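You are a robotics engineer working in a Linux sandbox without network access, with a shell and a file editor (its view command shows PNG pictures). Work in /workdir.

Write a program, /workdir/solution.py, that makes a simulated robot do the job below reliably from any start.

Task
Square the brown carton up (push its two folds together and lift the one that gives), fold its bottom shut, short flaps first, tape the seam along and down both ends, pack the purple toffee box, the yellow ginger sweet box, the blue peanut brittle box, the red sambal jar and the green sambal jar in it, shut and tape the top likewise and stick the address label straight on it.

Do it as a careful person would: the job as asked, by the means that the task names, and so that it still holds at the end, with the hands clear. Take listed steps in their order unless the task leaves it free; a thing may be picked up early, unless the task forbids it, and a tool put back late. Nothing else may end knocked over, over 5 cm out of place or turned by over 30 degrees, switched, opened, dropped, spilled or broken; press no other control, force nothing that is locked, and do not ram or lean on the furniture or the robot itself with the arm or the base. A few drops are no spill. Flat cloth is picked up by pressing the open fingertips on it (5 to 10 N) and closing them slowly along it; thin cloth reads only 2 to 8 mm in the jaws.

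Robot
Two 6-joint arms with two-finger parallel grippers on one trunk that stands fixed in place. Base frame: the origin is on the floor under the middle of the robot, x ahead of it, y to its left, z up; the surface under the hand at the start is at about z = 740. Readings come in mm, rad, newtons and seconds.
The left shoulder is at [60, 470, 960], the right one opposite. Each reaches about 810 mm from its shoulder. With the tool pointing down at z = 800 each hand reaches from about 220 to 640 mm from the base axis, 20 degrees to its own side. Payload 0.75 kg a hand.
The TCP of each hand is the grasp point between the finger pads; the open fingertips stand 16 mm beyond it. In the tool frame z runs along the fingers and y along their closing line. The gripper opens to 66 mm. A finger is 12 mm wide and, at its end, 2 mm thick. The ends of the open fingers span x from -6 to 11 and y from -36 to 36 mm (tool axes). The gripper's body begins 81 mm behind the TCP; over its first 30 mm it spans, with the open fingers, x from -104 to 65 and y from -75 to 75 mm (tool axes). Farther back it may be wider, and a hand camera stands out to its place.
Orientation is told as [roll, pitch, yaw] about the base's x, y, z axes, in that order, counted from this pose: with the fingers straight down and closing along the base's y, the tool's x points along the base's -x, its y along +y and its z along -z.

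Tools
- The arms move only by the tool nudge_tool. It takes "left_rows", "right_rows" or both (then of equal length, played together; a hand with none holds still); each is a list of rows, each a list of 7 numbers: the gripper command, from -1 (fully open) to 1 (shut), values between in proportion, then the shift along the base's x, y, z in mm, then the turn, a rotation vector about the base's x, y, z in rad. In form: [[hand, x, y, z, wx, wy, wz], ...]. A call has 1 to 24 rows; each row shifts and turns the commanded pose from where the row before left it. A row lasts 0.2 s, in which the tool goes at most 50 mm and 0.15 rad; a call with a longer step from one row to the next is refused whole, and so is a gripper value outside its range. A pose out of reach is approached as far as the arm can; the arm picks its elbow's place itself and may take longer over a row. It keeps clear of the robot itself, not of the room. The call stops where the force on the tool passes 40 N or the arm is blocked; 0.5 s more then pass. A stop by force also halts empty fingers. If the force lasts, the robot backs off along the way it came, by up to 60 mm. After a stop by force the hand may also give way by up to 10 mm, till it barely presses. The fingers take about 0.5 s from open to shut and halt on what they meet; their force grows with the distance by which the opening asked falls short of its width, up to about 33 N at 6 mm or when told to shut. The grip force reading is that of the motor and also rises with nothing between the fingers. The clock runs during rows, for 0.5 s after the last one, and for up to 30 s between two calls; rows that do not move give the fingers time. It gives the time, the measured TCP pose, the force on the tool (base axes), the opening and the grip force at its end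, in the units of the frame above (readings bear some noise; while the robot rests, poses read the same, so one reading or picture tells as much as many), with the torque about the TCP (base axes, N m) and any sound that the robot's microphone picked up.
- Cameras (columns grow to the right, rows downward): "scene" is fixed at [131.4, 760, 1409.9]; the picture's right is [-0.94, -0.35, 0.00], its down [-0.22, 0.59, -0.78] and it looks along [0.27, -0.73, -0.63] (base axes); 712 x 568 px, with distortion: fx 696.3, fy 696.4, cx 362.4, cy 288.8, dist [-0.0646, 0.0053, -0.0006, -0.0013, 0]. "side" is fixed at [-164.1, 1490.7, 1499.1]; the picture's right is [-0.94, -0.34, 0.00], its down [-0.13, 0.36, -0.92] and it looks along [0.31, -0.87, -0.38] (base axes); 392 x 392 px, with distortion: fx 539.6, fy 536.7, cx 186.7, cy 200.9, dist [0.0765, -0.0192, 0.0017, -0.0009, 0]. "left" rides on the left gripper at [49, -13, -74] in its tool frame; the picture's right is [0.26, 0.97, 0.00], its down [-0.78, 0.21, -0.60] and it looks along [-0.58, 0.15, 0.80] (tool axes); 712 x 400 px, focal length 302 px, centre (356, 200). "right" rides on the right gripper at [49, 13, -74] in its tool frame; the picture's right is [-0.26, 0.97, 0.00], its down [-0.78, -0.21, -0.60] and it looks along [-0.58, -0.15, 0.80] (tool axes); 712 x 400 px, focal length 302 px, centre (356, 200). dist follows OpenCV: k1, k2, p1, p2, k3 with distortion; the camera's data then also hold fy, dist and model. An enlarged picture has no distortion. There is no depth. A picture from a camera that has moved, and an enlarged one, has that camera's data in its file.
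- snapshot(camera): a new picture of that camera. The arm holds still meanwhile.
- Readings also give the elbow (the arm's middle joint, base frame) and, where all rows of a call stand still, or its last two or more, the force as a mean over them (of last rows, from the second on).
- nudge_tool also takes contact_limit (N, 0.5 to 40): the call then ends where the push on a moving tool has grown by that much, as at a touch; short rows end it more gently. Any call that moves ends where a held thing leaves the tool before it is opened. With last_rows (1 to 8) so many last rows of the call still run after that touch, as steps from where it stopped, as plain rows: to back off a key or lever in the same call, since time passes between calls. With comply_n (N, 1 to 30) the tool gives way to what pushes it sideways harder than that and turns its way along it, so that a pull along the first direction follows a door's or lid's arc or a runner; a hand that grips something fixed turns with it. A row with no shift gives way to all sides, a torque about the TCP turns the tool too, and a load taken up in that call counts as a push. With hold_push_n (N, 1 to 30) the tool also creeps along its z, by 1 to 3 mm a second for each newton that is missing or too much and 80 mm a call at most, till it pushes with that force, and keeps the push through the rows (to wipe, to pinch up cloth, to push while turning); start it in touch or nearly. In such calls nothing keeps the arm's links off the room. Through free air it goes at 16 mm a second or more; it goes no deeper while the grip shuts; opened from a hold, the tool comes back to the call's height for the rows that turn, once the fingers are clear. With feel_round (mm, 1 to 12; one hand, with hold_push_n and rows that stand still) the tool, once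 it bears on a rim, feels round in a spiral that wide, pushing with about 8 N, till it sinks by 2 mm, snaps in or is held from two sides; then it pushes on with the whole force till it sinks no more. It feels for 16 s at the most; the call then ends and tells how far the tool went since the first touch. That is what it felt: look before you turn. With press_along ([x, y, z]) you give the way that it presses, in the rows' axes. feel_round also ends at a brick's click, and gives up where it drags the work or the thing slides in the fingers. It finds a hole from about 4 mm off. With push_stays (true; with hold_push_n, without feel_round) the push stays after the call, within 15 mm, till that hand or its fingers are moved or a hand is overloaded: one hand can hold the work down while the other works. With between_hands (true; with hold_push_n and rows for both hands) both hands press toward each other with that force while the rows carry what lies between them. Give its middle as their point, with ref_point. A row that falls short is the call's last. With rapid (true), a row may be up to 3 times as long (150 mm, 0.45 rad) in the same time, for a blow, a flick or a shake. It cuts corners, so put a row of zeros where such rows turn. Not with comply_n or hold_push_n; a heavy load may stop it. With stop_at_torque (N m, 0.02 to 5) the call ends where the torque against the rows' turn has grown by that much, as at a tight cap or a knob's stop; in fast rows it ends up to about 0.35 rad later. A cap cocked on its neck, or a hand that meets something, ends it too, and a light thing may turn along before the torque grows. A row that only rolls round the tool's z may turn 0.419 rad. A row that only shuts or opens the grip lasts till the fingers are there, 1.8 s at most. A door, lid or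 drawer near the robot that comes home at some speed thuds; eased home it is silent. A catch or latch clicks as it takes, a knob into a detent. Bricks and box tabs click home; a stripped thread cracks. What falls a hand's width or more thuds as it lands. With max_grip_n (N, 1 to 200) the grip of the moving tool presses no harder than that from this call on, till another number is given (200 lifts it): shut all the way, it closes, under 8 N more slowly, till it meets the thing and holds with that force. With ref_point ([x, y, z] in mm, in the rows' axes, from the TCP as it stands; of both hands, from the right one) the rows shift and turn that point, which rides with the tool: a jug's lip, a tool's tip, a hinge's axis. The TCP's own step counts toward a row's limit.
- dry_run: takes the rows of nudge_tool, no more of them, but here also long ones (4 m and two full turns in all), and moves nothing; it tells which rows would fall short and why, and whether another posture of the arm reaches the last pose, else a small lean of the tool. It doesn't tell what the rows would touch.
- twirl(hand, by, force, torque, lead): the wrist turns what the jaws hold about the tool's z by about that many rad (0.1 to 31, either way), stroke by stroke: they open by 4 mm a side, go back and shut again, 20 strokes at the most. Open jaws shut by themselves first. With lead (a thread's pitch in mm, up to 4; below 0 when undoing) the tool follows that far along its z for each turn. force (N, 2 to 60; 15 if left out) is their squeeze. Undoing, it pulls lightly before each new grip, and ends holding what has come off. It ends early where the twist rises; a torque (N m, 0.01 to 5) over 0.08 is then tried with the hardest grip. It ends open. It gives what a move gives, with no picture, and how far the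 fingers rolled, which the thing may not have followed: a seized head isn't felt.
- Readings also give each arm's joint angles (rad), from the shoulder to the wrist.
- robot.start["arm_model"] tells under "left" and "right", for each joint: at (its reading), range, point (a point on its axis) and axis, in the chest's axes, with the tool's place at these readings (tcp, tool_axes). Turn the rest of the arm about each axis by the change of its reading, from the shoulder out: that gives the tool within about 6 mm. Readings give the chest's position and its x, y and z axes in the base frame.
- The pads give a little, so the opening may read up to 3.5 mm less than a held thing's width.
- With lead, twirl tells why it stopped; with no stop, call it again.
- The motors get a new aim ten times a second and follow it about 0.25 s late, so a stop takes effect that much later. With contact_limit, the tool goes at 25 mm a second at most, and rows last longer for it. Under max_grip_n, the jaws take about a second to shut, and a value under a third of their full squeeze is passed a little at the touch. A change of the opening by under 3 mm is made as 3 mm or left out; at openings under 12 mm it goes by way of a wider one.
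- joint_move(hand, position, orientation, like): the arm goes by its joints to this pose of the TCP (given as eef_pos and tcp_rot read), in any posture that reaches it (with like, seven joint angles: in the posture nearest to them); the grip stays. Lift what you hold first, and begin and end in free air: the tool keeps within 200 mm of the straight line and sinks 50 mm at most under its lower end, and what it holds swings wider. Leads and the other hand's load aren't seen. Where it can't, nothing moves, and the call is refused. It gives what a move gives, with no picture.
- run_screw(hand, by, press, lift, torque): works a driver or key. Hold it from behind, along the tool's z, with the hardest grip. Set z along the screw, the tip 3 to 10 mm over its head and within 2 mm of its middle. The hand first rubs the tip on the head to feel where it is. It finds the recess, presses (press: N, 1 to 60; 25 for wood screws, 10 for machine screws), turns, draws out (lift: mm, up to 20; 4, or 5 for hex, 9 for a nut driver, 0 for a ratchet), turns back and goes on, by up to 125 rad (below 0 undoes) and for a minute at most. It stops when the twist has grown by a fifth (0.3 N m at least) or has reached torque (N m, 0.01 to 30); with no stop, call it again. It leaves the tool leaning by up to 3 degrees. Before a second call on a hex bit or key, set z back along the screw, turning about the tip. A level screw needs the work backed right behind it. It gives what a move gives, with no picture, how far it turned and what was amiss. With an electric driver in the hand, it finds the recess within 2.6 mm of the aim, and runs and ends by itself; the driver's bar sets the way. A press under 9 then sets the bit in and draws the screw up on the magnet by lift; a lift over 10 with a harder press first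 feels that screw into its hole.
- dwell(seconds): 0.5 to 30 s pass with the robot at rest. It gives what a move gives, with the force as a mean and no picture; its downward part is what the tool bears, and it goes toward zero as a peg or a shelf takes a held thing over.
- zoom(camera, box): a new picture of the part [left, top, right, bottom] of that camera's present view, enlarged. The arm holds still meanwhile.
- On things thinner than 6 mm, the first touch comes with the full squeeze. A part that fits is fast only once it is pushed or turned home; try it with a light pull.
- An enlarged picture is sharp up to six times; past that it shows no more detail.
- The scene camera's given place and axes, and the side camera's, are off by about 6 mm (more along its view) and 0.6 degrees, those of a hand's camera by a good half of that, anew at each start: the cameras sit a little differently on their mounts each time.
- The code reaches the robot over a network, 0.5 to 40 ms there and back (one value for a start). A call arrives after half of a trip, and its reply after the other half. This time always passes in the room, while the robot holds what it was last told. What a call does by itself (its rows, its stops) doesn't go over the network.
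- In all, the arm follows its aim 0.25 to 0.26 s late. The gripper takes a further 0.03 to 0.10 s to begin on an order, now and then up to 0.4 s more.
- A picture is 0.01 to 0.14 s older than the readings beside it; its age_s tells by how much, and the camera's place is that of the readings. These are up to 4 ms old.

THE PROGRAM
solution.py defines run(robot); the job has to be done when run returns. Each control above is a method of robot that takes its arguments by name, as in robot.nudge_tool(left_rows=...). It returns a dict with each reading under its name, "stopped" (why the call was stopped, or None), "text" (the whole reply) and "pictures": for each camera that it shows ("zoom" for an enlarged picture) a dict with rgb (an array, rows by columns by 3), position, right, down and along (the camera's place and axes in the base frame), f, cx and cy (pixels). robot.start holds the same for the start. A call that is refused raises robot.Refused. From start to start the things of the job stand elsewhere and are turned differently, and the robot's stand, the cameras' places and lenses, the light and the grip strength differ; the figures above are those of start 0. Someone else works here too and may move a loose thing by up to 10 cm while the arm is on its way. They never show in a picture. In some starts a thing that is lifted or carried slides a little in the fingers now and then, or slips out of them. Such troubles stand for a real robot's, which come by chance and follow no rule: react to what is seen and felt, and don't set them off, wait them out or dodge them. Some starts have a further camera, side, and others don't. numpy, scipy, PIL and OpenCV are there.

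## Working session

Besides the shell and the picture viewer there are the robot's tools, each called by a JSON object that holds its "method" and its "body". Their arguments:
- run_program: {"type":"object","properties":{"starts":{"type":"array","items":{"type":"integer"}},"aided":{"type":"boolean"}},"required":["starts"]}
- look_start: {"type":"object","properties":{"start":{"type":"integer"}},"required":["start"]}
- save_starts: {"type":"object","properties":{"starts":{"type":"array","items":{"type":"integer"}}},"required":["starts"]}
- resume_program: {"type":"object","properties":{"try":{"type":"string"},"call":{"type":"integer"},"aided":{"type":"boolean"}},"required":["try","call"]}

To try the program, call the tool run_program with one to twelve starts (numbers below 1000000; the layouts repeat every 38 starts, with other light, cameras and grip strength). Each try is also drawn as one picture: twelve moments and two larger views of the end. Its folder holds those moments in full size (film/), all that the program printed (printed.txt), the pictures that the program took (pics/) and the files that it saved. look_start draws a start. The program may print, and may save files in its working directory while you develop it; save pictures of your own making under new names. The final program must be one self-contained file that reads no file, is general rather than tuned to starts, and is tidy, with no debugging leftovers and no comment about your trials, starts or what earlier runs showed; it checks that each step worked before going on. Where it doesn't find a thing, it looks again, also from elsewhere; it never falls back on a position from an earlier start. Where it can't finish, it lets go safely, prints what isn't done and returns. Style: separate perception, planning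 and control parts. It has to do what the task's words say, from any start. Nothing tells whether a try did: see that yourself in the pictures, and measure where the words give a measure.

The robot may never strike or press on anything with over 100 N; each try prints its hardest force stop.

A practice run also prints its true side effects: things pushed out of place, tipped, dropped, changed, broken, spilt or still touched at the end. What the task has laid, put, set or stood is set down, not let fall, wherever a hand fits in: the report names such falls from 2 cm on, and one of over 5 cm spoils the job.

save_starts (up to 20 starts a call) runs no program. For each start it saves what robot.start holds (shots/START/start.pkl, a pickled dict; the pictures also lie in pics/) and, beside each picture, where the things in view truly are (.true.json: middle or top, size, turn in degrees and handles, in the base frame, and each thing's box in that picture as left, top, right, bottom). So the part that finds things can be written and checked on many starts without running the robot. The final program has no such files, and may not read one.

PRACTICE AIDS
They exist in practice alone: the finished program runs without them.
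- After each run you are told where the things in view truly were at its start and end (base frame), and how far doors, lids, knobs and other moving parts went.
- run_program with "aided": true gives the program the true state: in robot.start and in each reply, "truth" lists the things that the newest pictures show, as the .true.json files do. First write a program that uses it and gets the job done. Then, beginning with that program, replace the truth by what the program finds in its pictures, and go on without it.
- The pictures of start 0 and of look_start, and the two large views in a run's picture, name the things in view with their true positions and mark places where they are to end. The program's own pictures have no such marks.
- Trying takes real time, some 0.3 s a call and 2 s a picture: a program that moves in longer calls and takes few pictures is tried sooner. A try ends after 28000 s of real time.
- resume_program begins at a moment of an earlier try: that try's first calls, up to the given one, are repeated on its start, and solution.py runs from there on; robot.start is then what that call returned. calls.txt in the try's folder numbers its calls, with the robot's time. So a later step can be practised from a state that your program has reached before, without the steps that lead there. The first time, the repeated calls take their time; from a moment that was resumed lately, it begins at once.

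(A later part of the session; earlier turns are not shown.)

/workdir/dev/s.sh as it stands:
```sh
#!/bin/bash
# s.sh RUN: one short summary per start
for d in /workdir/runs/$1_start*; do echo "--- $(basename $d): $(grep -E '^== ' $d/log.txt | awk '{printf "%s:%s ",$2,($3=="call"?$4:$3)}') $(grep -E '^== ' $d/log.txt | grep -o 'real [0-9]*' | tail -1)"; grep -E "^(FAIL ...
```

{"method": "run_program", "body": {"starts": [39,40,42,44,52,53,54,55,59,60,63,111], "aided": true}}

```text
start 39: the program ran to its end; ended at 1014 s after 770 calls; force stops 0; side effects: none; picture: runs/117_start39/film.png
truly, at the start (base frame, mm): brown carton middle [455.0, -107.0, 742.0], turned -71.0 degrees; purple toffee box middle [378.0, 418.0, 756.0], turned 86.0 degrees; brown carton inside top [413.0, -122.0, 828.0], turned -71.0 degrees; yellow ginger sweet box middle [556.0, 281.0, 755.0], turned -16.0 degrees; blue peanut brittle box middle [307.0, 74.0, 757.0], turned -8.0 degrees; red sambal jar middle [443.0, 134.0, 770.0], turned -176.0 degrees; green sambal jar middle [291.0, 351.0, 770.0], turned -108.0 degrees; address label middle [737.0, -315.0, 815.0], turned -116.0 degrees; brown carton left bottom flap middle [359.0, -104.0, 749.0], turned to 0.0 degrees (shut 90.0, open 0.0); brown carton front bottom flap middle [367.0, -139.0, 742.0], turned to 0.0 degrees (shut 90.0, open 0.0); brown carton left wall middle [443.0, -74.0, 749.0], turned to 2.0 degrees (shut 90.0, open 0.0); brown carton left top flap middle [528.0, -44.0, 749.0], turned to 0.0 degrees (shut 90.0, open 0.0); brown carton back bottom flap middle [423.0, -299.0, 752.0], turned to 0.0 degrees (shut 90.0, open 0.0); brown carton front top flap middle [544.0, -76.0, 742.0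], turned to 0.0 degrees (shut 90.0, open 0.0)
truly, at the end (base frame, mm): brown carton middle [347.0, -165.0, 792.0], turned 142.0 degrees; purple toffee box middle [419.0, -65.0, 763.0], turned 145.0 degrees; brown carton inside top [400.0, -97.0, 748.0], turned 142.0 degrees; yellow ginger sweet box middle [410.0, -49.0, 794.0], turned -36.0 degrees; blue peanut brittle box middle [367.0, -129.0, 765.0], turned -36.0 degrees; red sambal jar middle [361.0, -1.0, 777.0], turned -62.0 degrees; green sambal jar middle [307.0, -74.0, 777.0], turned -117.0 degrees; address label middle [372.0, -126.0, 847.0], turned 54.0 degrees; red tape gun middle [482.0, -504.0, 769.0], turned 5.0 degrees; brown carton front top flap middle [374.0, -131.0, 844.0], turned to 88.9 degrees (shut 90.0, open 0.0); brown carton left top flap middle [460.0, -144.0, 839.0], turned to 90.2 degrees (shut 90.0, open 0.0); brown carton left wall middle [495.0, -169.0, 792.0], turned to 88.2 degrees (shut 90.0, open 0.0); brown carton back top flap middle [423.0, -59.0, 844.0], turned to 88.6 degrees (shut 90.0, open 0.0); brown carton right top flap middle [337.0, -46.0, 839.0], turned to 89.7 degrees (shut 90.0, open 0.0); brown carton left bottom flap middle [460.0, -144.0, 745.0], turned to 89.7 degrees (shut 90.0, open 0.0)
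truly, parts that move: brown carton left bottom flap turns from 90 (shut) to 0 (open) degrees: 0 at the start, 0 to 148 on the way, 89.7 at the end; brown carton front bottom flap turns from 90 (shut) to 0 (open) degrees: 0 at the start, -0.1 to 90.3 on the way, 90.2 at the end; brown carton left wall turns from 90 (shut) to 0 (open) degrees: 2 at the start, 2 to 135 on the way, 88.2 at the end; brown carton left top flap turns from 90 (shut) to 0 (open) degrees: 0 at the start, 0 to 148.9 on the way, 90.2 at the end; brown carton back bottom flap turns from 90 (shut) to 0 (open) degrees: 0 at the start, -1.9 to 90.3 on the way, 90 at the end; brown carton front top flap turns from 90 (shut) to 0 (open) degrees: 0 at the start, -0.2 to 90.3 on the way, 88.9 at the end; brown carton right bottom flap turns from 90 (shut) to 0 (open) degrees: -0 at the start, -0 to 148.5 on the way, 89.9 at the end; brown carton right wall turns from 90 (shut) to 0 (open) degrees: 2 at the start, 2 to 135 on the way, 88.2 at the end

start 40: the program ran to its end; ended at 1049 s after 782 calls; force stops 0; side effects: none; picture: runs/117_start40/film.png
truly, at the start (base frame, mm): brown carton middle [337.0, -20.0, 742.0], turned -61.0 degrees; purple toffee box middle [322.0, 398.0, 756.0], turned -110.0 degrees; brown carton inside top [298.0, -42.0, 828.0], turned -61.0 degrees; yellow ginger sweet box middle [569.0, 267.0, 755.0], turned -171.0 degrees; blue peanut brittle box middle [552.0, -2.0, 757.0], turned -112.0 degrees; red sambal jar middle [426.0, 192.0, 770.0], turned 108.0 degrees; green sambal jar middle [231.0, 329.0, 770.0], turned 174.0 degrees; address label middle [631.0, -363.0, 815.0], turned -82.0 degrees; brown carton left wall middle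 [320.0, 10.0, 749.0], turned to 2.0 degrees (shut 90.0, open 0.0); brown carton front bottom flap middle [255.0, -66.0, 742.0], turned to 0.0 degrees (shut 90.0, open 0.0); brown carton left bottom flap middle [241.0, -33.0, 749.0], turned to 0.0 degrees (shut 90.0, open 0.0); brown carton back wall middle [420.0, -169.0, 752.0], turned to 178.0 degrees (shut 90.0, open 0.0); brown carton back bottom flap middle [338.0, -214.0, 752.0], turned to 0.0 degrees (shut 90.0, open 0.0); brown carton front top flap middle [419.0, 25.0, 742.0], turned to 0.0 degrees (shut 90.0, open 0.0); brown carton left top flap middle [398.0, 54.0, 749.0], turned to 0.0 degrees (shut 90.0, open 0.0); brown carton back top flap middle [502.0, -123.0, 752.0], turned to 0.0 degrees (shut 90.0, open 0.0)
truly, at the end (base frame, mm): brown carton middle [352.0, -160.0, 792.0], turned 143.0 degrees; purple toffee box middle [423.0, -57.0, 763.0], turned -35.0 degrees; brown carton inside top [403.0, -91.0, 748.0], turned 143.0 degrees; yellow ginger sweet box middle [415.0, -43.0, 794.0], turned -36.0 degrees; blue peanut brittle box middle [376.0, -125.0, 765.0], turned 145.0 degrees; red sambal jar middle [365.0, 5.0, 777.0], turned 105.0 degrees; green sambal jar middle [311.0, -71.0, 777.0], turned 162.0 degrees; address label middle [370.0, -123.0, 846.0], turned 54.0 degrees; red tape gun middle [400.0, -502.0, 769.0], turned 13.0 degrees; brown carton front top flap middle [377.0, -126.0, 843.0], turned to 90.3 degrees (shut 90.0, open 0.0); brown carton left top flap middle [464.0, -137.0, 839.0], turned to 90.0 degrees (shut 90.0, open 0.0); brown carton left wall middle [499.0, -162.0, 792.0], turned to 88.1 degrees (shut 90.0, open 0.0); label feeder middle [657.0, -359.0, 777.0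], turned -82.0 degrees; brown carton back top flap middle [425.0, -52.0, 843.0], turned to 90.2 degrees (shut 90.0, open 0.0); brown carton right top flap middle [339.0, -41.0, 839.0], turned to 90.0 degrees (shut 90.0, open 0.0); brown carton left bottom flap middle [464.0, -137.0, 745.0], turned to 89.7 degrees (shut 90.0, open 0.0)
truly, parts that move: brown carton left wall turns from 90 (shut) to 0 (open) degrees: 2 at the start, 2 to 135 on the way, 88.1 at the end; brown carton front bottom flap turns from 90 (shut) to 0 (open) degrees: 0 at the start, -2.7 to 90.3 on the way, 90.2 at the end; brown carton left bottom flap turns from 90 (shut) to 0 (open) degrees: 0 at the start, 0 to 149.2 on the way, 89.7 at the end; brown carton back wall turns from 90 (shut) to 0 (open) degrees: 178 at the start, 45 to 178 on the way, 91.9 at the end; brown carton back bottom flap turns from 90 (shut) to 0 (open) degrees: 0 at the start, -2.6 to 90.3 on the way, 90 at the end; brown carton front top flap turns from 90 (shut) to 0 (open) degrees: 0 at the start, 0 to 90.3 on the way, 90.3 at the end; brown carton left top flap turns from 90 (shut) to 0 (open) degrees: 0 at the start, 0 to 148.7 on the way, 90 at the end; brown carton back top flap turns from 90 (shut) to 0 (open) degrees: 0 at the start, 0 to 90.3 on the way, 90.2 at the end

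start 42: the program ran to its end; ended at 1053 s after 773 calls; force stops 0; side effects: none; picture: runs/117_start42/film.png
truly, at the start (base frame, mm): brown carton middle [393.0, -76.0, 742.0], turned -79.0 degrees; purple toffee box middle [389.0, 123.0, 756.0], turned -176.0 degrees; brown carton inside top [350.0, -85.0, 828.0], turned -79.0 degrees; yellow ginger sweet box middle [456.0, 285.0, 755.0], turned -115.0 degrees; blue peanut brittle box middle [608.0, 136.0, 757.0], turned 156.0 degrees; red sambal jar middle [565.0, 51.0, 770.0], turned -9.0 degrees; green sambal jar middle [321.0, 322.0, 770.0], turned -142.0 degrees; address label middle [715.0, -410.0, 815.0], turned -106.0 degrees; brown carton left bottom flap middle [298.0, -59.0, 749.0], turned to 0.0 degrees (shut 90.0, open 0.0); brown carton front bottom flap middle [301.0, -94.0, 742.0], turned to 0.0 degrees (shut 90.0, open 0.0); brown carton left wall middle [387.0, -42.0, 749.0], turned to 2.0 degrees (shut 90.0, open 0.0); brown carton back bottom flap middle [333.0, -261.0, 752.0], turned to 0.0 degrees (shut 90.0, open 0.0); brown carton back wall middle [425.0, -243.0, 752.0], turned to 178.0 degrees (shut 90.0, open 0.0); brown carton left top flap middle [475.0, -25.0, 749.0], turned to 0.0 degrees (shut 90.0, open 0.0); brown carton front top flap middle [485.0, -59.0, 742.0], turned to 0.0 degrees (shut 90.0, open 0.0); brown carton right bottom flap middle [343.0, -295.0, 745.0], turned to -0.0 degrees (shut 90.0, open 0.0)
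truly, at the end (base frame, mm): brown carton middle [352.0, -163.0, 792.0], turned 143.0 degrees; purple toffee box middle [422.0, -59.0, 763.0], turned 144.0 degrees; brown carton inside top [405.0, -94.0, 748.0], turned 143.0 degrees; yellow ginger sweet box middle [417.0, -46.0, 794.0], turned -35.0 degrees; blue peanut brittle box middle [375.0, -126.0, 765.0], turned -37.0 degrees; red sambal jar middle [364.0, 4.0, 777.0], turned -139.0 degrees; green sambal jar middle [304.0, -83.0, 777.0], turned -100.0 degrees; address label middle [381.0, -128.0, 845.0], turned 55.0 degrees; red tape gun middle [440.0, -432.0, 769.0], turned 10.0 degrees; brown carton front top flap middle [378.0, -128.0, 843.0], turned to 90.3 degrees (shut 90.0, open 0.0); brown carton left top flap middle [464.0, -140.0, 839.0], turned to 90.0 degrees (shut 90.0, open 0.0); brown carton left wall middle [500.0, -165.0, 792.0], turned to 88.0 degrees (shut 90.0, open 0.0); brown carton back top flap middle [426.0, -55.0, 843.0], turned to 90.2 degrees (shut 90.0, open 0.0); brown carton right top flap middle [341.0, -43.0, 839.0], turned to 90.0 degrees (shut 90.0, open 0.0); brown carton front bottom flap middle [378.0, -128.0, 742.0], turned to 90.0 degrees (shut 90.0, open 0.0); brown carton left bottom flap middle [464.0, -140.0, 745.0], turned to 89.7 degrees (shut 90.0, open 0.0)
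truly, parts that move: brown carton left bottom flap turns from 90 (shut) to 0 (open) degrees: 0 at the start, 0 to 149.7 on the way, 89.7 at the end; brown carton front bottom flap turns from 90 (shut) to 0 (open) degrees: 0 at the start, -1.9 to 90.3 on the way, 90 at the end; brown carton left wall turns from 90 (shut) to 0 (open) degrees: 2 at the start, 2 to 135 on the way, 88 at the end; brown carton back bottom flap turns from 90 (shut) to 0 (open) degrees: 0 at the start, -2.7 to 90.3 on the way, 90 at the end; brown carton back wall turns from 90 (shut) to 0 (open) degrees: 178 at the start, 45 to 178 on the way, 92 at the end; brown carton left top flap turns from 90 (shut) to 0 (open) degrees: 0 at the start, 0 to 147.3 on the way, 90 at the end; brown carton front top flap turns from 90 (shut) to 0 (open) degrees: 0 at the start, 0 to 90.3 on the way, 90.3 at the end; brown carton right bottom flap turns from 90 (shut) to 0 (open) degrees: -0 at the start, -0 to 145.1 on the way, 89.9 at the end

start 44: the program ran to its end; ended at 333 s after 257 calls; force stops 1, the hardest at 44 N; side effects: none; picture: runs/117_start44/film.png
truly, at the start (base frame, mm): brown carton middle [424.0, 54.0, 742.0], turned -89.0 degrees; purple toffee box middle [296.0, 373.0, 756.0], turned -163.0 degrees; brown carton inside top [379.0, 53.0, 828.0], turned -89.0 degrees; yellow ginger sweet box middle [328.0, 241.0, 755.0], turned -37.0 degrees; blue peanut brittle box middle [533.0, 297.0, 757.0], turned -169.0 degrees; red sambal jar middle [247.0, 484.0, 770.0], turned 144.0 degrees; green sambal jar middle [438.0, 317.0, 770.0], turned 94.0 degrees; address label middle [676.0, -249.0, 815.0], turned -113.0 degrees; brown carton front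 bottom flap middle [330.0, 52.0, 742.0], turned to 0.0 degrees (shut 90.0, open 0.0); brown carton left bottom flap middle [333.0, 88.0, 749.0], turned to 0.0 degrees (shut 90.0, open 0.0); brown carton back bottom flap middle [333.0, -117.0, 752.0], turned to 0.0 degrees (shut 90.0, open 0.0); brown carton left wall middle [423.0, 89.0, 749.0], turned to 2.0 degrees (shut 90.0, open 0.0); brown carton back wall middle [427.0, -116.0, 752.0], turned to 178.0 degrees (shut 90.0, open 0.0); brown carton right bottom flap middle [338.0, -152.0, 745.0], turned to -0.0 degrees (shut 90.0, open 0.0); brown carton front top flap middle [518.0, 56.0, 742.0], turned to 0.0 degrees (shut 90.0, open 0.0); brown carton left top flap middle [513.0, 91.0, 749.0], turned to 0.0 degrees (shut 90.0, open 0.0)
truly, at the end (base frame, mm): brown carton middle [310.0, -158.0, 876.0], turned -36.0 degrees; purple toffee box middle [296.0, 373.0, 756.0], turned -163.0 degrees; brown carton inside top [361.0, -88.0, 921.0], turned -36.0 degrees; yellow ginger sweet box middle [438.0, 424.0, 755.0], turned 90.0 degrees; blue peanut brittle box middle [527.0, 527.0, 757.0], turned -90.0 degrees; red sambal jar middle [247.0, 484.0, 770.0], turned 144.0 degrees; green sambal jar middle [528.0, 408.0, 770.0], turned 71.0 degrees; address label middle [676.0, -249.0, 815.0], turned -113.0 degrees; brown carton front bottom flap middle [330.0, -130.0, 953.0], turned to 53.3 degrees (shut 90.0, open 0.0); red tape gun middle [388.0, -311.0, 769.0], turned -12.0 degrees; brown carton right bottom flap middle [428.0, -135.0, 924.0], turned to 89.1 degrees (shut 90.0, open 0.0); brown carton right wall middle [462.0, -162.0, 876.0], turned to 88.1 degrees (shut 90.0, open 0.0); brown carton front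 top flap middle [310.0, -158.0, 783.0], turned to 0.6 degrees (shut 90.0, open 0.0); brown carton back bottom flap middle [401.0, -43.0, 961.0], turned to 38.3 degrees (shut 90.0, open 0.0); brown carton right top flap middle [462.0, -162.0, 787.0], turned to 0.0 degrees (shut 90.0, open 0.0); brown carton left bottom flap middle [299.0, -44.0, 923.0], turned to 90.5 degrees (shut 90.0, open 0.0)
truly, parts that move: brown carton front bottom flap turns from 90 (shut) to 0 (open) degrees: 0 at the start, 0 to 90.3 on the way, 53.3 at the end; brown carton left bottom flap turns from 90 (shut) to 0 (open) degrees: 0 at the start, 0 to 150.1 on the way, 90.5 at the end; brown carton back bottom flap turns from 90 (shut) to 0 (open) degrees: 0 at the start, -2.6 to 68.2 on the way, 38.3 at the end; brown carton left wall turns from 90 (shut) to 0 (open) degrees: 2 at the start, 2 to 135 on the way, 88.1 at the end; brown carton back wall turns from 90 (shut) to 0 (open) degrees: 178 at the start, 45 to 178 on the way, 91.9 at the end; brown carton right bottom flap turns from 90 (shut) to 0 (open) degrees: -0 at the start, -0 to 147.2 on the way, 89.1 at the end; brown carton front top flap turns from 90 (shut) to 0 (open) degrees: 0 at the start, 0 to 9.2 on the way, 0.6 at the end; brown carton left top flap turns from 90 (shut) to 0 (open) degrees: 0 at the start, 0 to 0 on the way, 0 at the end

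start 52: the program ran to its end; ended at 972 s after 724 calls; force stops 0; side effects: none; picture: runs/117_start52/film.png
truly, at the start (base frame, mm): brown carton middle [365.0, 35.0, 742.0], turned -90.0 degrees; purple toffee box middle [400.0, 371.0, 756.0], turned -168.0 degrees; brown carton inside top [320.0, 35.0, 828.0], turned -90.0 degrees; yellow ginger sweet box middle [448.0, 280.0, 755.0], turned -87.0 degrees; blue peanut brittle box middle [555.0, 336.0, 757.0], turned 47.0 degrees; red sambal jar middle [217.0, 404.0, 770.0], turned 125.0 degrees; green sambal jar middle [237.0, 315.0, 770.0], turned -173.0 degrees; address label middle [585.0, -300.0, 815.0], turned -90.0 degrees; brown carton left wall middle [365.0, 70.0, 749.0], turned to 2.0 degrees (shut 90.0, open 0.0); brown carton front bottom flap middle [271.0, 35.0, 742.0], turned to 0.0 degrees (shut 90.0, open 0.0); brown carton left bottom flap middle [275.0, 70.0, 749.0], turned to 0.0 degrees (shut 90.0, open 0.0); brown carton back wall middle [365.0, -135.0, 752.0], turned to 178.0 degrees (shut 90.0, open 0.0); brown carton front top flap middle [459.0, 35.0, 742.0], turned to 0.0 degrees (shut 90.0, open 0.0); brown carton left top flap middle [455.0, 70.0, 749.0], turned to 0.0 degrees (shut 90.0, open 0.0); brown carton back bottom flap middle [271.0, -135.0, 752.0], turned to 0.0 degrees (shut 90.0, open 0.0); brown carton back top flap middle [459.0, -135.0, 752.0], turned to 0.0 degrees (shut 90.0, open 0.0)
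truly, at the end (base frame, mm): brown carton middle [334.0, -117.0, 792.0], turned 142.0 degrees; purple toffee box middle [404.0, -17.0, 763.0], turned -35.0 degrees; brown carton inside top [387.0, -48.0, 748.0], turned 142.0 degrees; yellow ginger sweet box middle [399.0, -4.0, 794.0], turned -34.0 degrees; blue peanut brittle box middle [359.0, -85.0, 765.0], turned -36.0 degrees; red sambal jar middle [346.0, 48.0, 777.0], turned 60.0 degrees; green sambal jar middle [293.0, -23.0, 777.0], turned -167.0 degrees; address label middle [359.0, -84.0, 845.0], turned 53.0 degrees; red tape gun middle [369.0, -423.0, 769.0], turned 1.0 degrees; brown carton front top flap middle [361.0, -82.0, 843.0], turned to 90.2 degrees (shut 90.0, open 0.0); brown carton left top flap middle [446.0, -95.0, 839.0], turned to 89.9 degrees (shut 90.0, open 0.0); label feeder middle [611.0, -300.0, 777.0], turned -90.0 degrees; brown carton left wall middle [482.0, -120.0, 792.0], turned to 87.9 degrees (shut 90.0, open 0.0)
truly, parts that move: brown carton left wall turns from 90 (shut) to 0 (open) degrees: 2 at the start, 2 to 135 on the way, 87.9 at the end; brown carton front bottom flap turns from 90 (shut) to 0 (open) degrees: 0 at the start, -1.6 to 90.3 on the way, 90 at the end; brown carton left bottom flap turns from 90 (shut) to 0 (open) degrees: 0 at the start, 0 to 144.8 on the way, 89.7 at the end; brown carton back wall turns from 90 (shut) to 0 (open) degrees: 178 at the start, 45 to 178 on the way, 92.1 at the end; brown carton front top flap turns from 90 (shut) to 0 (open) degrees: 0 at the start, 0 to 90.3 on the way, 90.2 at the end; brown carton left top flap turns from 90 (shut) to 0 (open) degrees: 0 at the start, 0 to 148.5 on the way, 89.9 at the end; brown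 carton back bottom flap turns from 90 (shut) to 0 (open) degrees: 0 at the start, -2.8 to 90.3 on the way, 90 at the end; brown carton back top flap turns from 90 (shut) to 0 (open) degrees: 0 at the start, 0 to 90.3 on the way, 90.1 at the end

start 53: the program ran to its end; ended at 954 s after 723 calls; force stops 0; side effects: none; picture: runs/117_start53/film.png
truly, at the start (base frame, mm): brown carton middle [392.0, -96.0, 742.0], turned -87.0 degrees; purple toffee box middle [438.0, 149.0, 756.0], turned -31.0 degrees; brown carton inside top [348.0, -98.0, 828.0], turned -87.0 degrees; yellow ginger sweet box middle [385.0, 343.0, 755.0], turned 85.0 degrees; blue peanut brittle box middle [613.0, 264.0, 757.0], turned -148.0 degrees; red sambal jar middle [255.0, 226.0, 770.0], turned 176.0 degrees; green sambal jar middle [289.0, 107.0, 770.0], turned 88.0 degrees; address label middle [713.0, -378.0, 815.0], turned -56.0 degrees; brown carton left bottom flap middle [301.0, -65.0, 749.0], turned to 0.0 degrees (shut 90.0, open 0.0); brown carton front bottom flap middle [299.0, -101.0, 742.0], turned to 0.0 degrees (shut 90.0, open 0.0); brown carton left wall middle [391.0, -61.0, 749.0], turned to 2.0 degrees (shut 90.0, open 0.0); brown carton left top flap middle [480.0, -56.0, 749.0], turned to 0.0 degrees (shut 90.0, open 0.0); brown carton back bottom flap middle [308.0, -270.0, 752.0], turned to 0.0 degrees (shut 90.0, open 0.0); brown carton front top flap middle [486.0, -90.0, 742.0], turned to 0.0 degrees (shut 90.0, open 0.0); brown carton back wall middle [402.0, -265.0, 752.0], turned to 178.0 degrees (shut 90.0, open 0.0); brown carton right bottom flap middle [314.0, -305.0, 745.0], turned to -0.0 degrees (shut 90.0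, open 0.0)
truly, at the end (base frame, mm): brown carton middle [352.0, -167.0, 792.0], turned 142.0 degrees; purple toffee box middle [428.0, -67.0, 763.0], turned 144.0 degrees; brown carton inside top [405.0, -99.0, 748.0], turned 142.0 degrees; yellow ginger sweet box middle [421.0, -51.0, 794.0], turned -36.0 degrees; blue peanut brittle box middle [377.0, -133.0, 765.0], turned 141.0 degrees; red sambal jar middle [368.0, 1.0, 777.0], turned 113.0 degrees; green sambal jar middle [310.0, -80.0, 777.0], turned 28.0 degrees; address label middle [713.0, -378.0, 815.0], turned -56.0 degrees; red tape gun middle [403.0, -511.0, 767.0], turned 54.0 degrees; brown carton front top flap middle [378.0, -133.0, 843.0], turned to 90.1 degrees (shut 90.0, open 0.0); brown carton left top flap middle [464.0, -146.0, 839.0], turned to 89.9 degrees (shut 90.0, open 0.0); brown carton left wall middle [499.0, -171.0, 792.0], turned to 87.7 degrees (shut 90.0, open 0.0); brown carton back top flap middle [426.0, -60.0, 843.0], turned to 90.1 degrees (shut 90.0, open 0.0); brown carton right top flap middle [341.0, -47.0, 839.0], turned to 89.9 degrees (shut 90.0, open 0.0); brown carton front bottom flap middle [378.0, -133.0, 742.0], turned to 90.0 degrees (shut 90.0, open 0.0); brown carton left bottom flap middle [464.0, -146.0, 745.0], turned to 89.7 degrees (shut 90.0, open 0.0)
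truly, parts that move: brown carton left bottom flap turns from 90 (shut) to 0 (open) degrees: 0 at the start, 0 to 148.1 on the way, 89.7 at the end; brown carton front bottom flap turns from 90 (shut) to 0 (open) degrees: 0 at the start, -2.5 to 90.3 on the way, 90 at the end; brown carton left wall turns from 90 (shut) to 0 (open) degrees: 2 at the start, 2 to 135 on the way, 87.7 at the end; brown carton left top flap turns from 90 (shut) to 0 (open) degrees: 0 at the start, 0 to 147.9 on the way, 89.9 at the end; brown carton back bottom flap turns from 90 (shut) to 0 (open) degrees: 0 at the start, -2.6 to 90.3 on the way, 90 at the end; brown carton front top flap turns from 90 (shut) to 0 (open) degrees: 0 at the start, 0 to 90.3 on the way, 90.1 at the end; brown carton back wall turns from 90 (shut) to 0 (open) degrees: 178 at the start, 45 to 178 on the way, 92.3 at the end; brown carton right bottom flap turns from 90 (shut) to 0 (open) degrees: -0 at the start, -0 to 146.5 on the way, 89.7 at the end

start 54: the program ran to its end; ended at 1138 s after 879 calls; force stops 0; side effects: none; picture: runs/117_start54/film.png
truly, at the start (base frame, mm): brown carton middle [381.0, 31.0, 742.0], turned -105.0 degrees; purple toffee box middle [433.0, 294.0, 756.0], turned -61.0 degrees; brown carton inside top [338.0, 43.0, 828.0], turned -105.0 degrees; yellow ginger sweet box middle [314.0, 312.0, 755.0], turned 5.0 degrees; blue peanut brittle box middle [551.0, 180.0, 757.0], turned -35.0 degrees; red sambal jar middle [319.0, 220.0, 770.0], turned 2.0 degrees; green sambal jar middle [249.0, 423.0, 770.0], turned 65.0 degrees; address label middle [662.0, -294.0, 815.0], turned -115.0 degrees; brown carton back bottom flap middle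 [246.0, -108.0, 752.0], turned to 0.0 degrees (shut 90.0, open 0.0); brown carton back wall middle [336.0, -133.0, 752.0], turned to 178.0 degrees (shut 90.0, open 0.0); brown carton right bottom flap middle [240.0, -142.0, 745.0], turned to -0.0 degrees (shut 90.0, open 0.0); brown carton front bottom flap middle [291.0, 56.0, 742.0], turned to 0.0 degrees (shut 90.0, open 0.0); brown carton right wall middle [327.0, -167.0, 745.0], turned to 2.0 degrees (shut 90.0, open 0.0); brown carton left bottom flap middle [304.0, 89.0, 749.0], turned to 0.0 degrees (shut 90.0, open 0.0); brown carton left wall middle [391.0, 65.0, 749.0], turned to 2.0 degrees (shut 90.0, open 0.0); brown carton back top flap middle [427.0, -158.0, 752.0], turned to 0.0 degrees (shut 90.0, open 0.0)
truly, at the end (base frame, mm): brown carton middle [323.0, -147.0, 792.0], turned 142.0 degrees; purple toffee box middle [394.0, -45.0, 763.0], turned -36.0 degrees; brown carton inside top [377.0, -79.0, 748.0], turned 142.0 degrees; yellow ginger sweet box middle [391.0, -30.0, 794.0], turned -37.0 degrees; blue peanut brittle box middle [346.0, -111.0, 765.0], turned 143.0 degrees; red sambal jar middle [335.0, 22.0, 777.0], turned -5.0 degrees; green sambal jar middle [285.0, -55.0, 777.0], turned 46.0 degrees; address label middle [352.0, -115.0, 845.0], turned 52.0 degrees; red tape gun middle [414.0, -444.0, 769.0], turned 23.0 degrees; brown carton front top flap middle [350.0, -113.0, 843.0], turned to 90.2 degrees (shut 90.0, open 0.0); brown carton left top flap middle [436.0, -127.0, 839.0], turned to 90.0 degrees (shut 90.0, open 0.0); brown carton left wall middle [471.0, -153.0, 792.0], turned to 87.8 degrees (shut 90.0, open 0.0); brown carton back top flap middle [400.0, -41.0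, 843.0], turned to 90.2 degrees (shut 90.0, open 0.0); brown carton left bottom flap middle [436.0, -127.0, 745.0], turned to 89.7 degrees (shut 90.0, open 0.0)
truly, parts that move: brown carton back bottom flap turns from 90 (shut) to 0 (open) degrees: 0 at the start, -1 to 90.3 on the way, 90 at the end; brown carton back wall turns from 90 (shut) to 0 (open) degrees: 178 at the start, 45 to 178 on the way, 92.2 at the end; brown carton right bottom flap turns from 90 (shut) to 0 (open) degrees: -0 at the start, -0 to 144.9 on the way, 89.7 at the end; brown carton front bottom flap turns from 90 (shut) to 0 (open) degrees: 0 at the start, 0 to 90.3 on the way, 90 at the end; brown carton right wall turns from 90 (shut) to 0 (open) degrees: 2 at the start, 2 to 135 on the way, 87.8 at the end; brown carton left bottom flap turns from 90 (shut) to 0 (open) degrees: 0 at the start, 0 to 150.6 on the way, 89.7 at the end; brown carton left wall turns from 90 (shut) to 0 (open) degrees: 2 at the start, 2 to 135 on the way, 87.8 at the end; brown carton back top flap turns from 90 (shut) to 0 (open) degrees: 0 at the start, -2.7 to 90.3 on the way, 90.2 at the end

start 55: the program ran to its end; ended at 1013 s after 767 calls; force stops 0; side effects: none; picture: runs/117_start55/film.png
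truly, at the start (base frame, mm): brown carton middle [333.0, -27.0, 742.0], turned -74.0 degrees; purple toffee box middle [252.0, 350.0, 756.0], turned -94.0 degrees; brown carton inside top [290.0, -40.0, 828.0], turned -74.0 degrees; yellow ginger sweet box middle [524.0, 93.0, 755.0], turned 177.0 degrees; blue peanut brittle box middle [449.0, 206.0, 757.0], turned 138.0 degrees; red sambal jar middle [337.0, 174.0, 770.0], turned -113.0 degrees; green sambal jar middle [570.0, 246.0, 770.0], turned -39.0 degrees; address label middle [656.0, -359.0, 815.0], turned -58.0 degrees; brown carton back wall middle [381.0, -190.0, 752.0], turned to 178.0 degrees (shut 90.0, open 0.0); brown carton back bottom flap middle [291.0, -216.0, 752.0], turned to 0.0 degrees (shut 90.0, open 0.0); brown carton front bottom flap middle [243.0, -54.0, 742.0], turned to 0.0 degrees (shut 90.0, open 0.0); brown carton left wall middle [323.0, 7.0, 749.0], turned to 2.0 degrees (shut 90.0, open 0.0); brown carton back top flap middle [471.0, -163.0, 752.0], turned to 0.0 degrees (shut 90.0, open 0.0); brown carton left bottom flap middle [237.0, -19.0, 749.0], turned to 0.0 degrees (shut 90.0, open 0.0); brown carton front top flap middle [423.0, 0.0, 742.0], turned to 0.0 degrees (shut 90.0, open 0.0); brown carton right top flap middle [477.0, -198.0, 745.0], turned to -0.0 degrees (shut 90.0, open 0.0)
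truly, at the end (base frame, mm): brown carton middle [349.0, -154.0, 792.0], turned 144.0 degrees; purple toffee box middle [419.0, -49.0, 763.0], turned 147.0 degrees; brown carton inside top [400.0, -84.0, 748.0], turned 144.0 degrees; yellow ginger sweet box middle [411.0, -34.0, 794.0], turned 147.0 degrees; blue peanut brittle box middle [371.0, -117.0, 765.0], turned -34.0 degrees; red sambal jar middle [358.0, 12.0, 777.0], turned 27.0 degrees; green sambal jar middle [294.0, -75.0, 777.0], turned 122.0 degrees; address label middle [375.0, -115.0, 845.0], turned 53.0 degrees; red tape gun middle [363.0, -486.0, 769.0], turned 6.0 degrees; brown carton front top flap middle [374.0, -119.0, 843.0], turned to 90.3 degrees (shut 90.0, open 0.0); brown carton left top flap middle [461.0, -130.0, 839.0], turned to 90.0 degrees (shut 90.0, open 0.0); brown carton left wall middle [496.0, -155.0, 792.0], turned to 88.3 degrees (shut 90.0, open 0.0); brown carton back top flap middle [422.0, -46.0, 843.0], turned to 90.2 degrees (shut 90.0, open 0.0); brown carton front bottom flap middle [374.0, -119.0, 742.0], turned to 90.0 degrees (shut 90.0, open 0.0)
truly, parts that move: brown carton back wall turns from 90 (shut) to 0 (open) degrees: 178 at the start, 45 to 178 on the way, 91.7 at the end; brown carton back bottom flap turns from 90 (shut) to 0 (open) degrees: 0 at the start, -2.6 to 90.3 on the way, 90 at the end; brown carton front bottom flap turns from 90 (shut) to 0 (open) degrees: 0 at the start, -1.8 to 90.3 on the way, 90 at the end; brown carton left wall turns from 90 (shut) to 0 (open) degrees: 2 at the start, 2 to 135 on the way, 88.3 at the end; brown carton back top flap turns from 90 (shut) to 0 (open) degrees: 0 at the start, 0 to 90.3 on the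 way, 90.2 at the end; brown carton left bottom flap turns from 90 (shut) to 0 (open) degrees: 0 at the start, 0 to 149.1 on the way, 89.7 at the end; brown carton front top flap turns from 90 (shut) to 0 (open) degrees: 0 at the start, -0.1 to 90.3 on the way, 90.3 at the end; brown carton right top flap turns from 90 (shut) to 0 (open) degrees: -0 at the start, -0 to 95.2 on the way, 90 at the end

start 59: the program ran to its end; ended at 1014 s after 764 calls; force stops 0; side effects: none; picture: runs/117_start59/film.png
truly, at the start (base frame, mm): brown carton middle [391.0, 25.0, 742.0], turned -96.0 degrees; purple toffee box middle [360.0, 397.0, 756.0], turned 92.0 degrees; brown carton inside top [347.0, 30.0, 828.0], turned -96.0 degrees; yellow ginger sweet box middle [511.0, 232.0, 755.0], turned -31.0 degrees; blue peanut brittle box middle [316.0, 254.0, 757.0], turned -123.0 degrees; red sambal jar middle [414.0, 215.0, 770.0], turned 174.0 degrees; green sambal jar middle [211.0, 415.0, 770.0], turned -169.0 degrees; address label middle [585.0, -250.0, 815.0], turned -90.0 degrees; brown carton back wall middle [374.0, -144.0, 752.0], turned to 178.0 degrees (shut 90.0, open 0.0); brown carton back bottom flap middle [281.0, -134.0, 752.0], turned to 0.0 degrees (shut 90.0, open 0.0); brown carton left wall middle [395.0, 60.0, 749.0], turned to 2.0 degrees (shut 90.0, open 0.0); brown carton front bottom flap middle [298.0, 35.0, 742.0], turned to 0.0 degrees (shut 90.0, open 0.0); brown carton left bottom flap middle [306.0, 69.0, 749.0], turned to 0.0 degrees (shut 90.0, open 0.0); brown carton back top flap middle [467.0, -154.0, 752.0], turned to 0.0 degrees (shut 90.0, open 0.0); brown carton front top flap middle [485.0, 15.0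, 742.0], turned to 0.0 degrees (shut 90.0, open 0.0); brown carton left top flap middle [484.0, 51.0, 749.0], turned to 0.0 degrees (shut 90.0, open 0.0)
truly, at the end (base frame, mm): brown carton middle [310.0, -91.0, 792.0], turned 144.0 degrees; purple toffee box middle [379.0, 12.0, 763.0], turned 146.0 degrees; brown carton inside top [361.0, -21.0, 748.0], turned 144.0 degrees; yellow ginger sweet box middle [375.0, 26.0, 794.0], turned -34.0 degrees; blue peanut brittle box middle [333.0, -57.0, 765.0], turned 145.0 degrees; red sambal jar middle [323.0, 79.0, 777.0], turned 18.0 degrees; green sambal jar middle [263.0, -8.0, 777.0], turned 177.0 degrees; address label middle [331.0, -53.0, 845.0], turned 55.0 degrees; red tape gun middle [380.0, -377.0, 769.0], turned 4.0 degrees; brown carton left top flap middle [422.0, -67.0, 839.0], turned to 90.0 degrees (shut 90.0, open 0.0); brown carton front top flap middle [336.0, -56.0, 843.0], turned to 90.3 degrees (shut 90.0, open 0.0); label feeder middle [611.0, -250.0, 777.0], turned -90.0 degrees; brown carton back top flap middle [383.0, 17.0, 843.0], turned to 90.2 degrees (shut 90.0, open 0.0); brown carton right top flap middle [297.0, 28.0, 839.0], turned to 90.0 degrees (shut 90.0, open 0.0); brown carton back wall middle [408.0, 52.0, 792.0], turned to 91.9 degrees (shut 90.0, open 0.0); brown carton left wall middle [458.0, -91.0, 792.0], turned to 88.1 degrees (shut 90.0, open 0.0)
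truly, parts that move: brown carton back wall turns from 90 (shut) to 0 (open) degrees: 178 at the start, 45 to 178 on the way, 91.9 at the end; brown carton back bottom flap turns from 90 (shut) to 0 (open) degrees: 0 at the start, -2.5 to 90.3 on the way, 90 at the end; brown carton left wall turns from 90 (shut) to 0 (open) degrees: 2 at the start, 2 to 135 on the way, 88.1 at the end; brown carton front bottom flap turns from 90 (shut) to 0 (open) degrees: 0 at the start, -1 to 90.3 on the way, 90 at the end; brown carton left bottom flap turns from 90 (shut) to 0 (open) degrees: 0 at the start, 0 to 144.2 on the way, 89.7 at the end; brown carton back top flap turns from 90 (shut) to 0 (open) degrees: 0 at the start, -1.2 to 90.3 on the way, 90.2 at the end; brown carton front top flap turns from 90 (shut) to 0 (open) degrees: 0 at the start, -0.3 to 90.3 on the way, 90.3 at the end; brown carton left top flap turns from 90 (shut) to 0 (open) degrees: 0 at the start, 0 to 144.4 on the way, 90 at the end

start 60: the program ran to its end; ended at 362 s after 272 calls; force stops 1, the hardest at 42 N; side effects: none; picture: runs/117_start60/film.png
truly, at the start (base frame, mm): brown carton middle [365.0, 35.0, 742.0], turned -90.0 degrees; purple toffee box middle [384.0, 407.0, 756.0], turned 53.0 degrees; brown carton inside top [320.0, 35.0, 828.0], turned -90.0 degrees; yellow ginger sweet box middle [420.0, 301.0, 755.0], turned 19.0 degrees; blue peanut brittle box middle [560.0, 40.0, 757.0], turned 58.0 degrees; red sambal jar middle [556.0, 228.0, 770.0], turned -166.0 degrees; green sambal jar middle [242.0, 392.0, 770.0], turned -79.0 degrees; address label middle [585.0, -300.0, 815.0], turned -90.0 degrees; red tape gun middle [373.0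, -421.0, 769.0], turned 2.0 degrees; brown carton left wall middle [365.0, 70.0, 749.0], turned to 2.0 degrees (shut 90.0, open 0.0); brown carton left bottom flap middle [275.0, 70.0, 749.0], turned to 0.0 degrees (shut 90.0, open 0.0); brown carton left top flap middle [455.0, 70.0, 749.0], turned to 0.0 degrees (shut 90.0, open 0.0); brown carton front bottom flap middle [271.0, 35.0, 742.0], turned to 0.0 degrees (shut 90.0, open 0.0); brown carton front top flap middle [459.0, 35.0, 742.0], turned to 0.0 degrees (shut 90.0, open 0.0); label feeder middle [611.0, -300.0, 777.0], turned -90.0 degrees
truly, at the end (base frame, mm): brown carton middle [348.0, -149.0, 876.0], turned -21.0 degrees; purple toffee box middle [384.0, 407.0, 756.0], turned 53.0 degrees; brown carton inside top [379.0, -68.0, 921.0], turned -21.0 degrees; yellow ginger sweet box middle [526.0, 353.0, 755.0], turned 90.0 degrees; blue peanut brittle box middle [317.0, 503.0, 757.0], turned -91.0 degrees; red sambal jar middle [547.0, 461.0, 770.0], turned 126.0 degrees; green sambal jar middle [242.0, 392.0, 770.0], turned -79.0 degrees; address label middle [585.0, -300.0, 815.0], turned -90.0 degrees; red tape gun middle [373.0, -421.0, 769.0], turned 2.0 degrees; brown carton front bottom flap middle [360.0, -117.0, 953.0], turned to 52.9 degrees (shut 90.0, open 0.0); brown carton right bottom flap middle [456.0, -96.0, 923.0], turned to 89.8 degrees (shut 90.0, open 0.0); brown carton right wall middle [496.0, -113.0, 876.0], turned to 87.7 degrees (shut 90.0, open 0.0); brown carton front top flap middle [348.0, -149.0, 783.0], turned to 1.1 degrees (shut 90.0, open 0.0); brown carton left bottom flap middle [308.0, -43.0, 924.0], turned to 88.9 degrees (shut 90.0, open 0.0); label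 feeder middle [611.0, -300.0, 777.0], turned -90.0 degrees; brown carton back bottom flap middle [407.0, -14.0, 962.0], turned to 37.0 degrees (shut 90.0, open 0.0)
truly, parts that move: brown carton left wall turns from 90 (shut) to 0 (open) degrees: 2 at the start, 2 to 135 on the way, 87.7 at the end; brown carton left bottom flap turns from 90 (shut) to 0 (open) degrees: 0 at the start, 0 to 146.8 on the way, 88.9 at the end; brown carton left top flap turns from 90 (shut) to 0 (open) degrees: 0 at the start, 0 to 0 on the way, -0 at the end; brown carton front bottom flap turns from 90 (shut) to 0 (open) degrees: 0 at the start, 0 to 90.3 on the way, 52.9 at the end; brown carton front top flap turns from 90 (shut) to 0 (open) degrees: 0 at the start, 0 to 7.9 on the way, 1.1 at the end; brown carton back top flap turns from 90 (shut) to 0 (open) degrees: 0 at the start, 0 to 0 on the way, 0 at the end; brown carton back wall turns from 90 (shut) to 0 (open) degrees: 178 at the start, 45 to 178 on the way, 92.3 at the end; brown carton right wall turns from 90 (shut) to 0 (open) degrees: 2 at the start, 2 to 135 on the way, 87.7 at the end

start 63: the program ran to its end; ended at 973 s after 746 calls; force stops 0; side effects: none; picture: runs/117_start63/film.png
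truly, at the start (base frame, mm): brown carton middle [365.0, 135.0, 742.0], turned -90.0 degrees; purple toffee box middle [394.0, 378.0, 756.0], turned -52.0 degrees; brown carton inside top [320.0, 135.0, 828.0], turned -90.0 degrees; yellow ginger sweet box middle [579.0, 189.0, 755.0], turned -85.0 degrees; blue peanut brittle box middle [558.0, 445.0, 757.0], turned 104.0 degrees; red sambal jar middle [390.0, 479.0, 770.0], turned 171.0 degrees; green sambal jar middle [253.0, 486.0, 770.0], turned -95.0 degrees; address label middle [585.0, -200.0, 815.0], turned -90.0 degrees; brown carton back bottom flap middle [271.0, -35.0, 752.0], turned to 0.0 degrees (shut 90.0, open 0.0); brown carton back wall middle [365.0, -35.0, 752.0], turned to 178.0 degrees (shut 90.0, open 0.0); brown carton front bottom flap middle [271.0, 135.0, 742.0], turned to 0.0 degrees (shut 90.0, open 0.0); brown carton right bottom flap middle [275.0, -70.0, 745.0], turned to -0.0 degrees (shut 90.0, open 0.0); brown carton left bottom flap middle [275.0, 170.0, 749.0], turned to 0.0 degrees (shut 90.0, open 0.0); brown carton right wall middle [365.0, -70.0, 745.0], turned to 2.0 degrees (shut 90.0, open 0.0); brown carton left wall middle [365.0, 170.0, 749.0], turned to 2.0 degrees (shut 90.0, open 0.0); brown carton back top flap middle [459.0, -35.0, 752.0], turned to 0.0 degrees (shut 90.0, open 0.0)
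truly, at the end (base frame, mm): brown carton middle [301.0, -94.0, 792.0], turned 144.0 degrees; purple toffee box middle [370.0, 12.0, 763.0], turned -32.0 degrees; brown carton inside top [351.0, -23.0, 748.0], turned 144.0 degrees; yellow ginger sweet box middle [367.0, 27.0, 794.0], turned 148.0 degrees; blue peanut brittle box middle [323.0, -55.0, 765.0], turned -33.0 degrees; red sambal jar middle [303.0, 76.0, 777.0], turned -152.0 degrees; green sambal jar middle [251.0, -9.0, 777.0], turned -133.0 degrees; address label middle [323.0, -57.0, 845.0], turned 55.0 degrees; red tape gun middle [377.0, -329.0, 769.0], turned 3.0 degrees; brown carton left top flap middle [412.0, -68.0, 839.0], turned to 90.0 degrees (shut 90.0, open 0.0); brown carton front top flap middle [326.0, -59.0, 843.0], turned to 90.3 degrees (shut 90.0, open 0.0); brown carton back top flap middle [371.0, 16.0, 843.0], turned to 90.2 degrees (shut 90.0, open 0.0); brown carton back wall middle [397.0, 51.0, 792.0], turned to 92.3 degrees (shut 90.0, open 0.0); brown carton right top flap middle [286.0, 26.0, 839.0], turned to 90.0 degrees (shut 90.0, open 0.0); brown carton left wall middle [448.0, -92.0, 792.0], turned to 87.7 degrees (shut 90.0, open 0.0)
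truly, parts that move: brown carton back bottom flap turns from 90 (shut) to 0 (open) degrees: 0 at the start, -2.6 to 90.3 on the way, 90 at the end; brown carton back wall turns from 90 (shut) to 0 (open) degrees: 178 at the start, 45 to 178 on the way, 92.3 at the end; brown carton front bottom flap turns from 90 (shut) to 0 (open) degrees: 0 at the start, 0 to 90.3 on the way, 90 at the end; brown carton right bottom flap turns from 90 (shut) to 0 (open) degrees: -0 at the start, -0 to 148.8 on the way, 89.8 at the end; brown carton left bottom flap turns from 90 (shut) to 0 (open) degrees: 0 at the start, 0 to 148 on the way, 89.7 at the end; brown carton right wall turns from 90 (shut) to 0 (open) degrees: 2 at the start, 2 to 135 on the way, 87.7 at the end; brown carton left wall turns from 90 (shut) to 0 (open) degrees: 2 at the start, 2 to 135 on the way, 87.7 at the end; brown carton back top flap turns from 90 (shut) to 0 (open) degrees: 0 at the start, -2.1 to 90.3 on the way, 90.2 at the end

start 111: the program ran to its end; ended at 613 s after 474 calls; force stops 1, the hardest at 48 N; side effects: none; picture: runs/117_start111/film.png
truly, at the start (base frame, mm): brown carton middle [376.0, 137.0, 742.0], turned -72.0 degrees; purple toffee box middle [494.0, 465.0, 756.0], turned 24.0 degrees; brown carton inside top [333.0, 123.0, 828.0], turned -72.0 degrees; yellow ginger sweet box middle [463.0, 353.0, 755.0], turned -132.0 degrees; blue peanut brittle box middle [612.0, 131.0, 757.0], turned 93.0 degrees; red sambal jar middle [340.0, 406.0, 770.0], turned -91.0 degrees; green sambal jar middle [613.0, 355.0, 770.0], turned 176.0 degrees; address label middle [673.0, -199.0, 815.0], turned -107.0 degrees; brown carton back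 bottom flap middle [339.0, -53.0, 752.0], turned to 0.0 degrees (shut 90.0, open 0.0); brown carton front bottom flap middle [286.0, 108.0, 742.0], turned to 0.0 degrees (shut 90.0, open 0.0); brown carton left bottom flap middle [279.0, 143.0, 749.0], turned to 0.0 degrees (shut 90.0, open 0.0); brown carton back wall middle [428.0, -24.0, 752.0], turned to 178.0 degrees (shut 90.0, open 0.0); brown carton left wall middle [365.0, 171.0, 749.0], turned to 2.0 degrees (shut 90.0, open 0.0); brown carton back top flap middle [518.0, 5.0, 752.0], turned to 0.0 degrees (shut 90.0, open 0.0); brown carton front top flap middle [465.0, 166.0, 742.0], turned to 0.0 degrees (shut 90.0, open 0.0); brown carton left top flap middle [450.0, 198.0, 749.0], turned to 0.0 degrees (shut 90.0, open 0.0)
truly, at the end (base frame, mm): brown carton middle [282.0, 3.0, 864.0], turned 43.0 degrees; purple toffee box middle [494.0, 465.0, 756.0], turned 24.0 degrees; brown carton inside top [314.0, 95.0, 860.0], turned 43.0 degrees; yellow ginger sweet box middle [532.0, 365.0, 755.0], turned -133.0 degrees; blue peanut brittle box middle [414.0, 568.0, 757.0], turned 0.0 degrees; red sambal jar middle [340.0, 406.0, 770.0], turned -91.0 degrees; green sambal jar middle [613.0, 355.0, 770.0], turned 176.0 degrees; address label middle [673.0, -199.0, 815.0], turned -107.0 degrees; brown carton right bottom flap middle [316.0, 100.0, 942.0], turned to 89.9 degrees (shut 90.0, open 0.0); brown carton right wall middle [348.0, 66.0, 985.0], turned to 87.7 degrees (shut 90.0, open 0.0); red tape gun middle [428.0, -343.0, 769.0], turned 28.0 degrees; brown carton back bottom flap middle [342.0, 130.0, 865.0], turned to 90.1 degrees (shut 90.0, open 0.0); brown carton back wall middle [408.0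, 123.0, 863.0], turned to 92.3 degrees (shut 90.0, open 0.0); brown carton right top flap middle [410.0, 1.0, 986.0], turned to -1.3 degrees (shut 90.0, open 0.0); brown carton front bottom flap middle [278.0, 70.0, 862.0], turned to 90.1 degrees (shut 90.0, open 0.0); brown carton back top flap middle [472.0, 54.0, 863.0], turned to 1.5 degrees (shut 90.0, open 0.0)
truly, parts that move: brown carton back bottom flap turns from 90 (shut) to 0 (open) degrees: 0 at the start, -2.1 to 90.3 on the way, 90.1 at the end; brown carton front bottom flap turns from 90 (shut) to 0 (open) degrees: 0 at the start, -1.5 to 90.3 on the way, 90.1 at the end; brown carton left bottom flap turns from 90 (shut) to 0 (open) degrees: 0 at the start, 0 to 150 on the way, 89.9 at the end; brown carton back wall turns from 90 (shut) to 0 (open) degrees: 178 at the start, 45 to 178 on the way, 92.3 at the end; brown carton left wall turns from 90 (shut) to 0 (open) degrees: 2 at the start, 2 to 135 on the way, 87.7 at the end; brown carton back top flap turns from 90 (shut) to 0 (open) degrees: 0 at the start, -0.5 to 5 on the way, 1.5 at the end; brown carton front top flap turns from 90 (shut) to 0 (open) degrees: 0 at the start, 0 to 14.8 on the way, 5.9 at the end; brown carton left top flap turns from 90 (shut) to 0 (open) degrees: 0 at the start, 0 to 1.2 on the way, 0.9 at the end
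```

```bash
cd /workdir; bash dev/s.sh 117 260 6 | sed 's/survey:.*\(label:\|fail\)/.. \1/'; grep -h "stuck" runs/117_*/log.txt | sed 's/np.float64//g' | cut -c1-90
```

```text
--- 117_start111: .. fail:467  real 886
  seen yellow ginger sweet box (array([525.7, 363.9, 740. ]), array([85., 50., 30.]), 47) [532.0, 365.0, 755.0] -133.0 0 True
  [414] stopped in row 8 (left hand): the force on the tool passed its limit at 48 N 
FAIL Trouble('the carton could not be turned over') @ turn_over:2460
--- 117_start39: .. label:770  real 1991
  [608] stopped in row 5 (right hand): the held thing left the tool
--- 117_start40: .. label:782  real 1986
  [67] stopped in row 7 (left hand): the held thing left the tool
  SLIP yellow ginger sweet box [565.2 266.3 884.5] [566.0, 266.0, 755.0] -171.0 0 True
  seen yellow ginger sweet box (array([564.5, 268.1, 740. ]), array([85., 50., 30.]), 9) [566.0, 266.0, 755.0] -171.0 0 True
--- 117_start42: .. label:773  real 1959
  [423] stopped in row 7 (left hand): the held thing left the tool
  SLIP red sambal jar [618.  360.8 899. ] [614.0, 370.0, 770.0] 86.0 0 True
  seen red sambal jar (array([617. , 363.3, 740. ]), array([51., 51., 60.]), 0) [614.0, 370.0, 770.0] 86.0 0 True
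  [456] stopped in row 5 (left hand): the held thing left the tool
  SLIP green sambal jar [316.  402.4 895.4] [314.0, 405.0, 770.0] -159.0 0 True
  seen green sambal jar (array([316.8, 401. , 740. ]), array([51., 51., 60.]), 0) [314.0, 405.0, 770.0] -159.0 0 True
--- 117_start44: .. fail:250  real 445
  [248] stopped in row 6 (left hand): the force on the tool passed its limit at 44 N 
FAIL Touch('an arm could not go on: stopped in row 6 (left hand): the force on the tool passed its limit at 44 N 
--- 117_start52: .. label:724  real 1871
--- 117_start53: .. fail:716  real 1441
  [357]  right hand : row 5 (row 5: the arm can't take that pose from this posture; short by 8.0 mm and 0.035 rad)
  [684] stopped in row 15 (right hand): the held thing left the tool
FAIL Trouble('no way for the hand to get there') @ tape_top:2604 > tape:2596 > use_gun:2320 > take_gun:2300 > grip_gun:2263 > best_way:1055
--- 117_start54: .. label:879  real 2129
--- 117_start55: .. label:767  real 1925
--- 117_start59: .. label:764  real 1950
  seen yellow ginger sweet box (array([579.4, 527.2, 740. ]), array([85., 50., 30.]), 86) [573.0, 536.0, 755.0] -93.0 0 True
--- 117_start60: .. fail:265  real 477
  [263] stopped in row 7 (left hand): the force on the tool passed its limit at 42 N 
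FAIL Touch('an arm could not go on: stopped in row 7 (left hand): the force on the tool passed its limit at 42 N 
--- 117_start63: .. label:746  real 1890
   stuck True ((20106.0), (0.9980144941835373)) [ -2.5 -39.1 -22. ] 0.08
   stuck True ((17549.0), (0.9893839534685576)) [ -3.4 -44.1 -22. ] -0.12
   stuck True ((19094.0), (0.9885427614292062)) [  0.7 -43.  -22. ] 0.29
   stuck True ((18447.0), (0.9758200600223598)) [  2.1 -43.5 -22. ] -0.18
   stuck True ((17491.0), (0.9792735090169122)) [  2.7 -39.  -22. ] -0.73
   stuck True ((17778.0), (0.9809471784356697)) [  1.9 -43.5 -22. ] 0.45
   stuck True ((18621.0), (0.9898784778364876)) [ -3.5 -41.8 -22. ] 0.55
   stuck True ((19861.0), (0.9960181339996914)) [  1.9 -43.2 -22. ] 0.36
```

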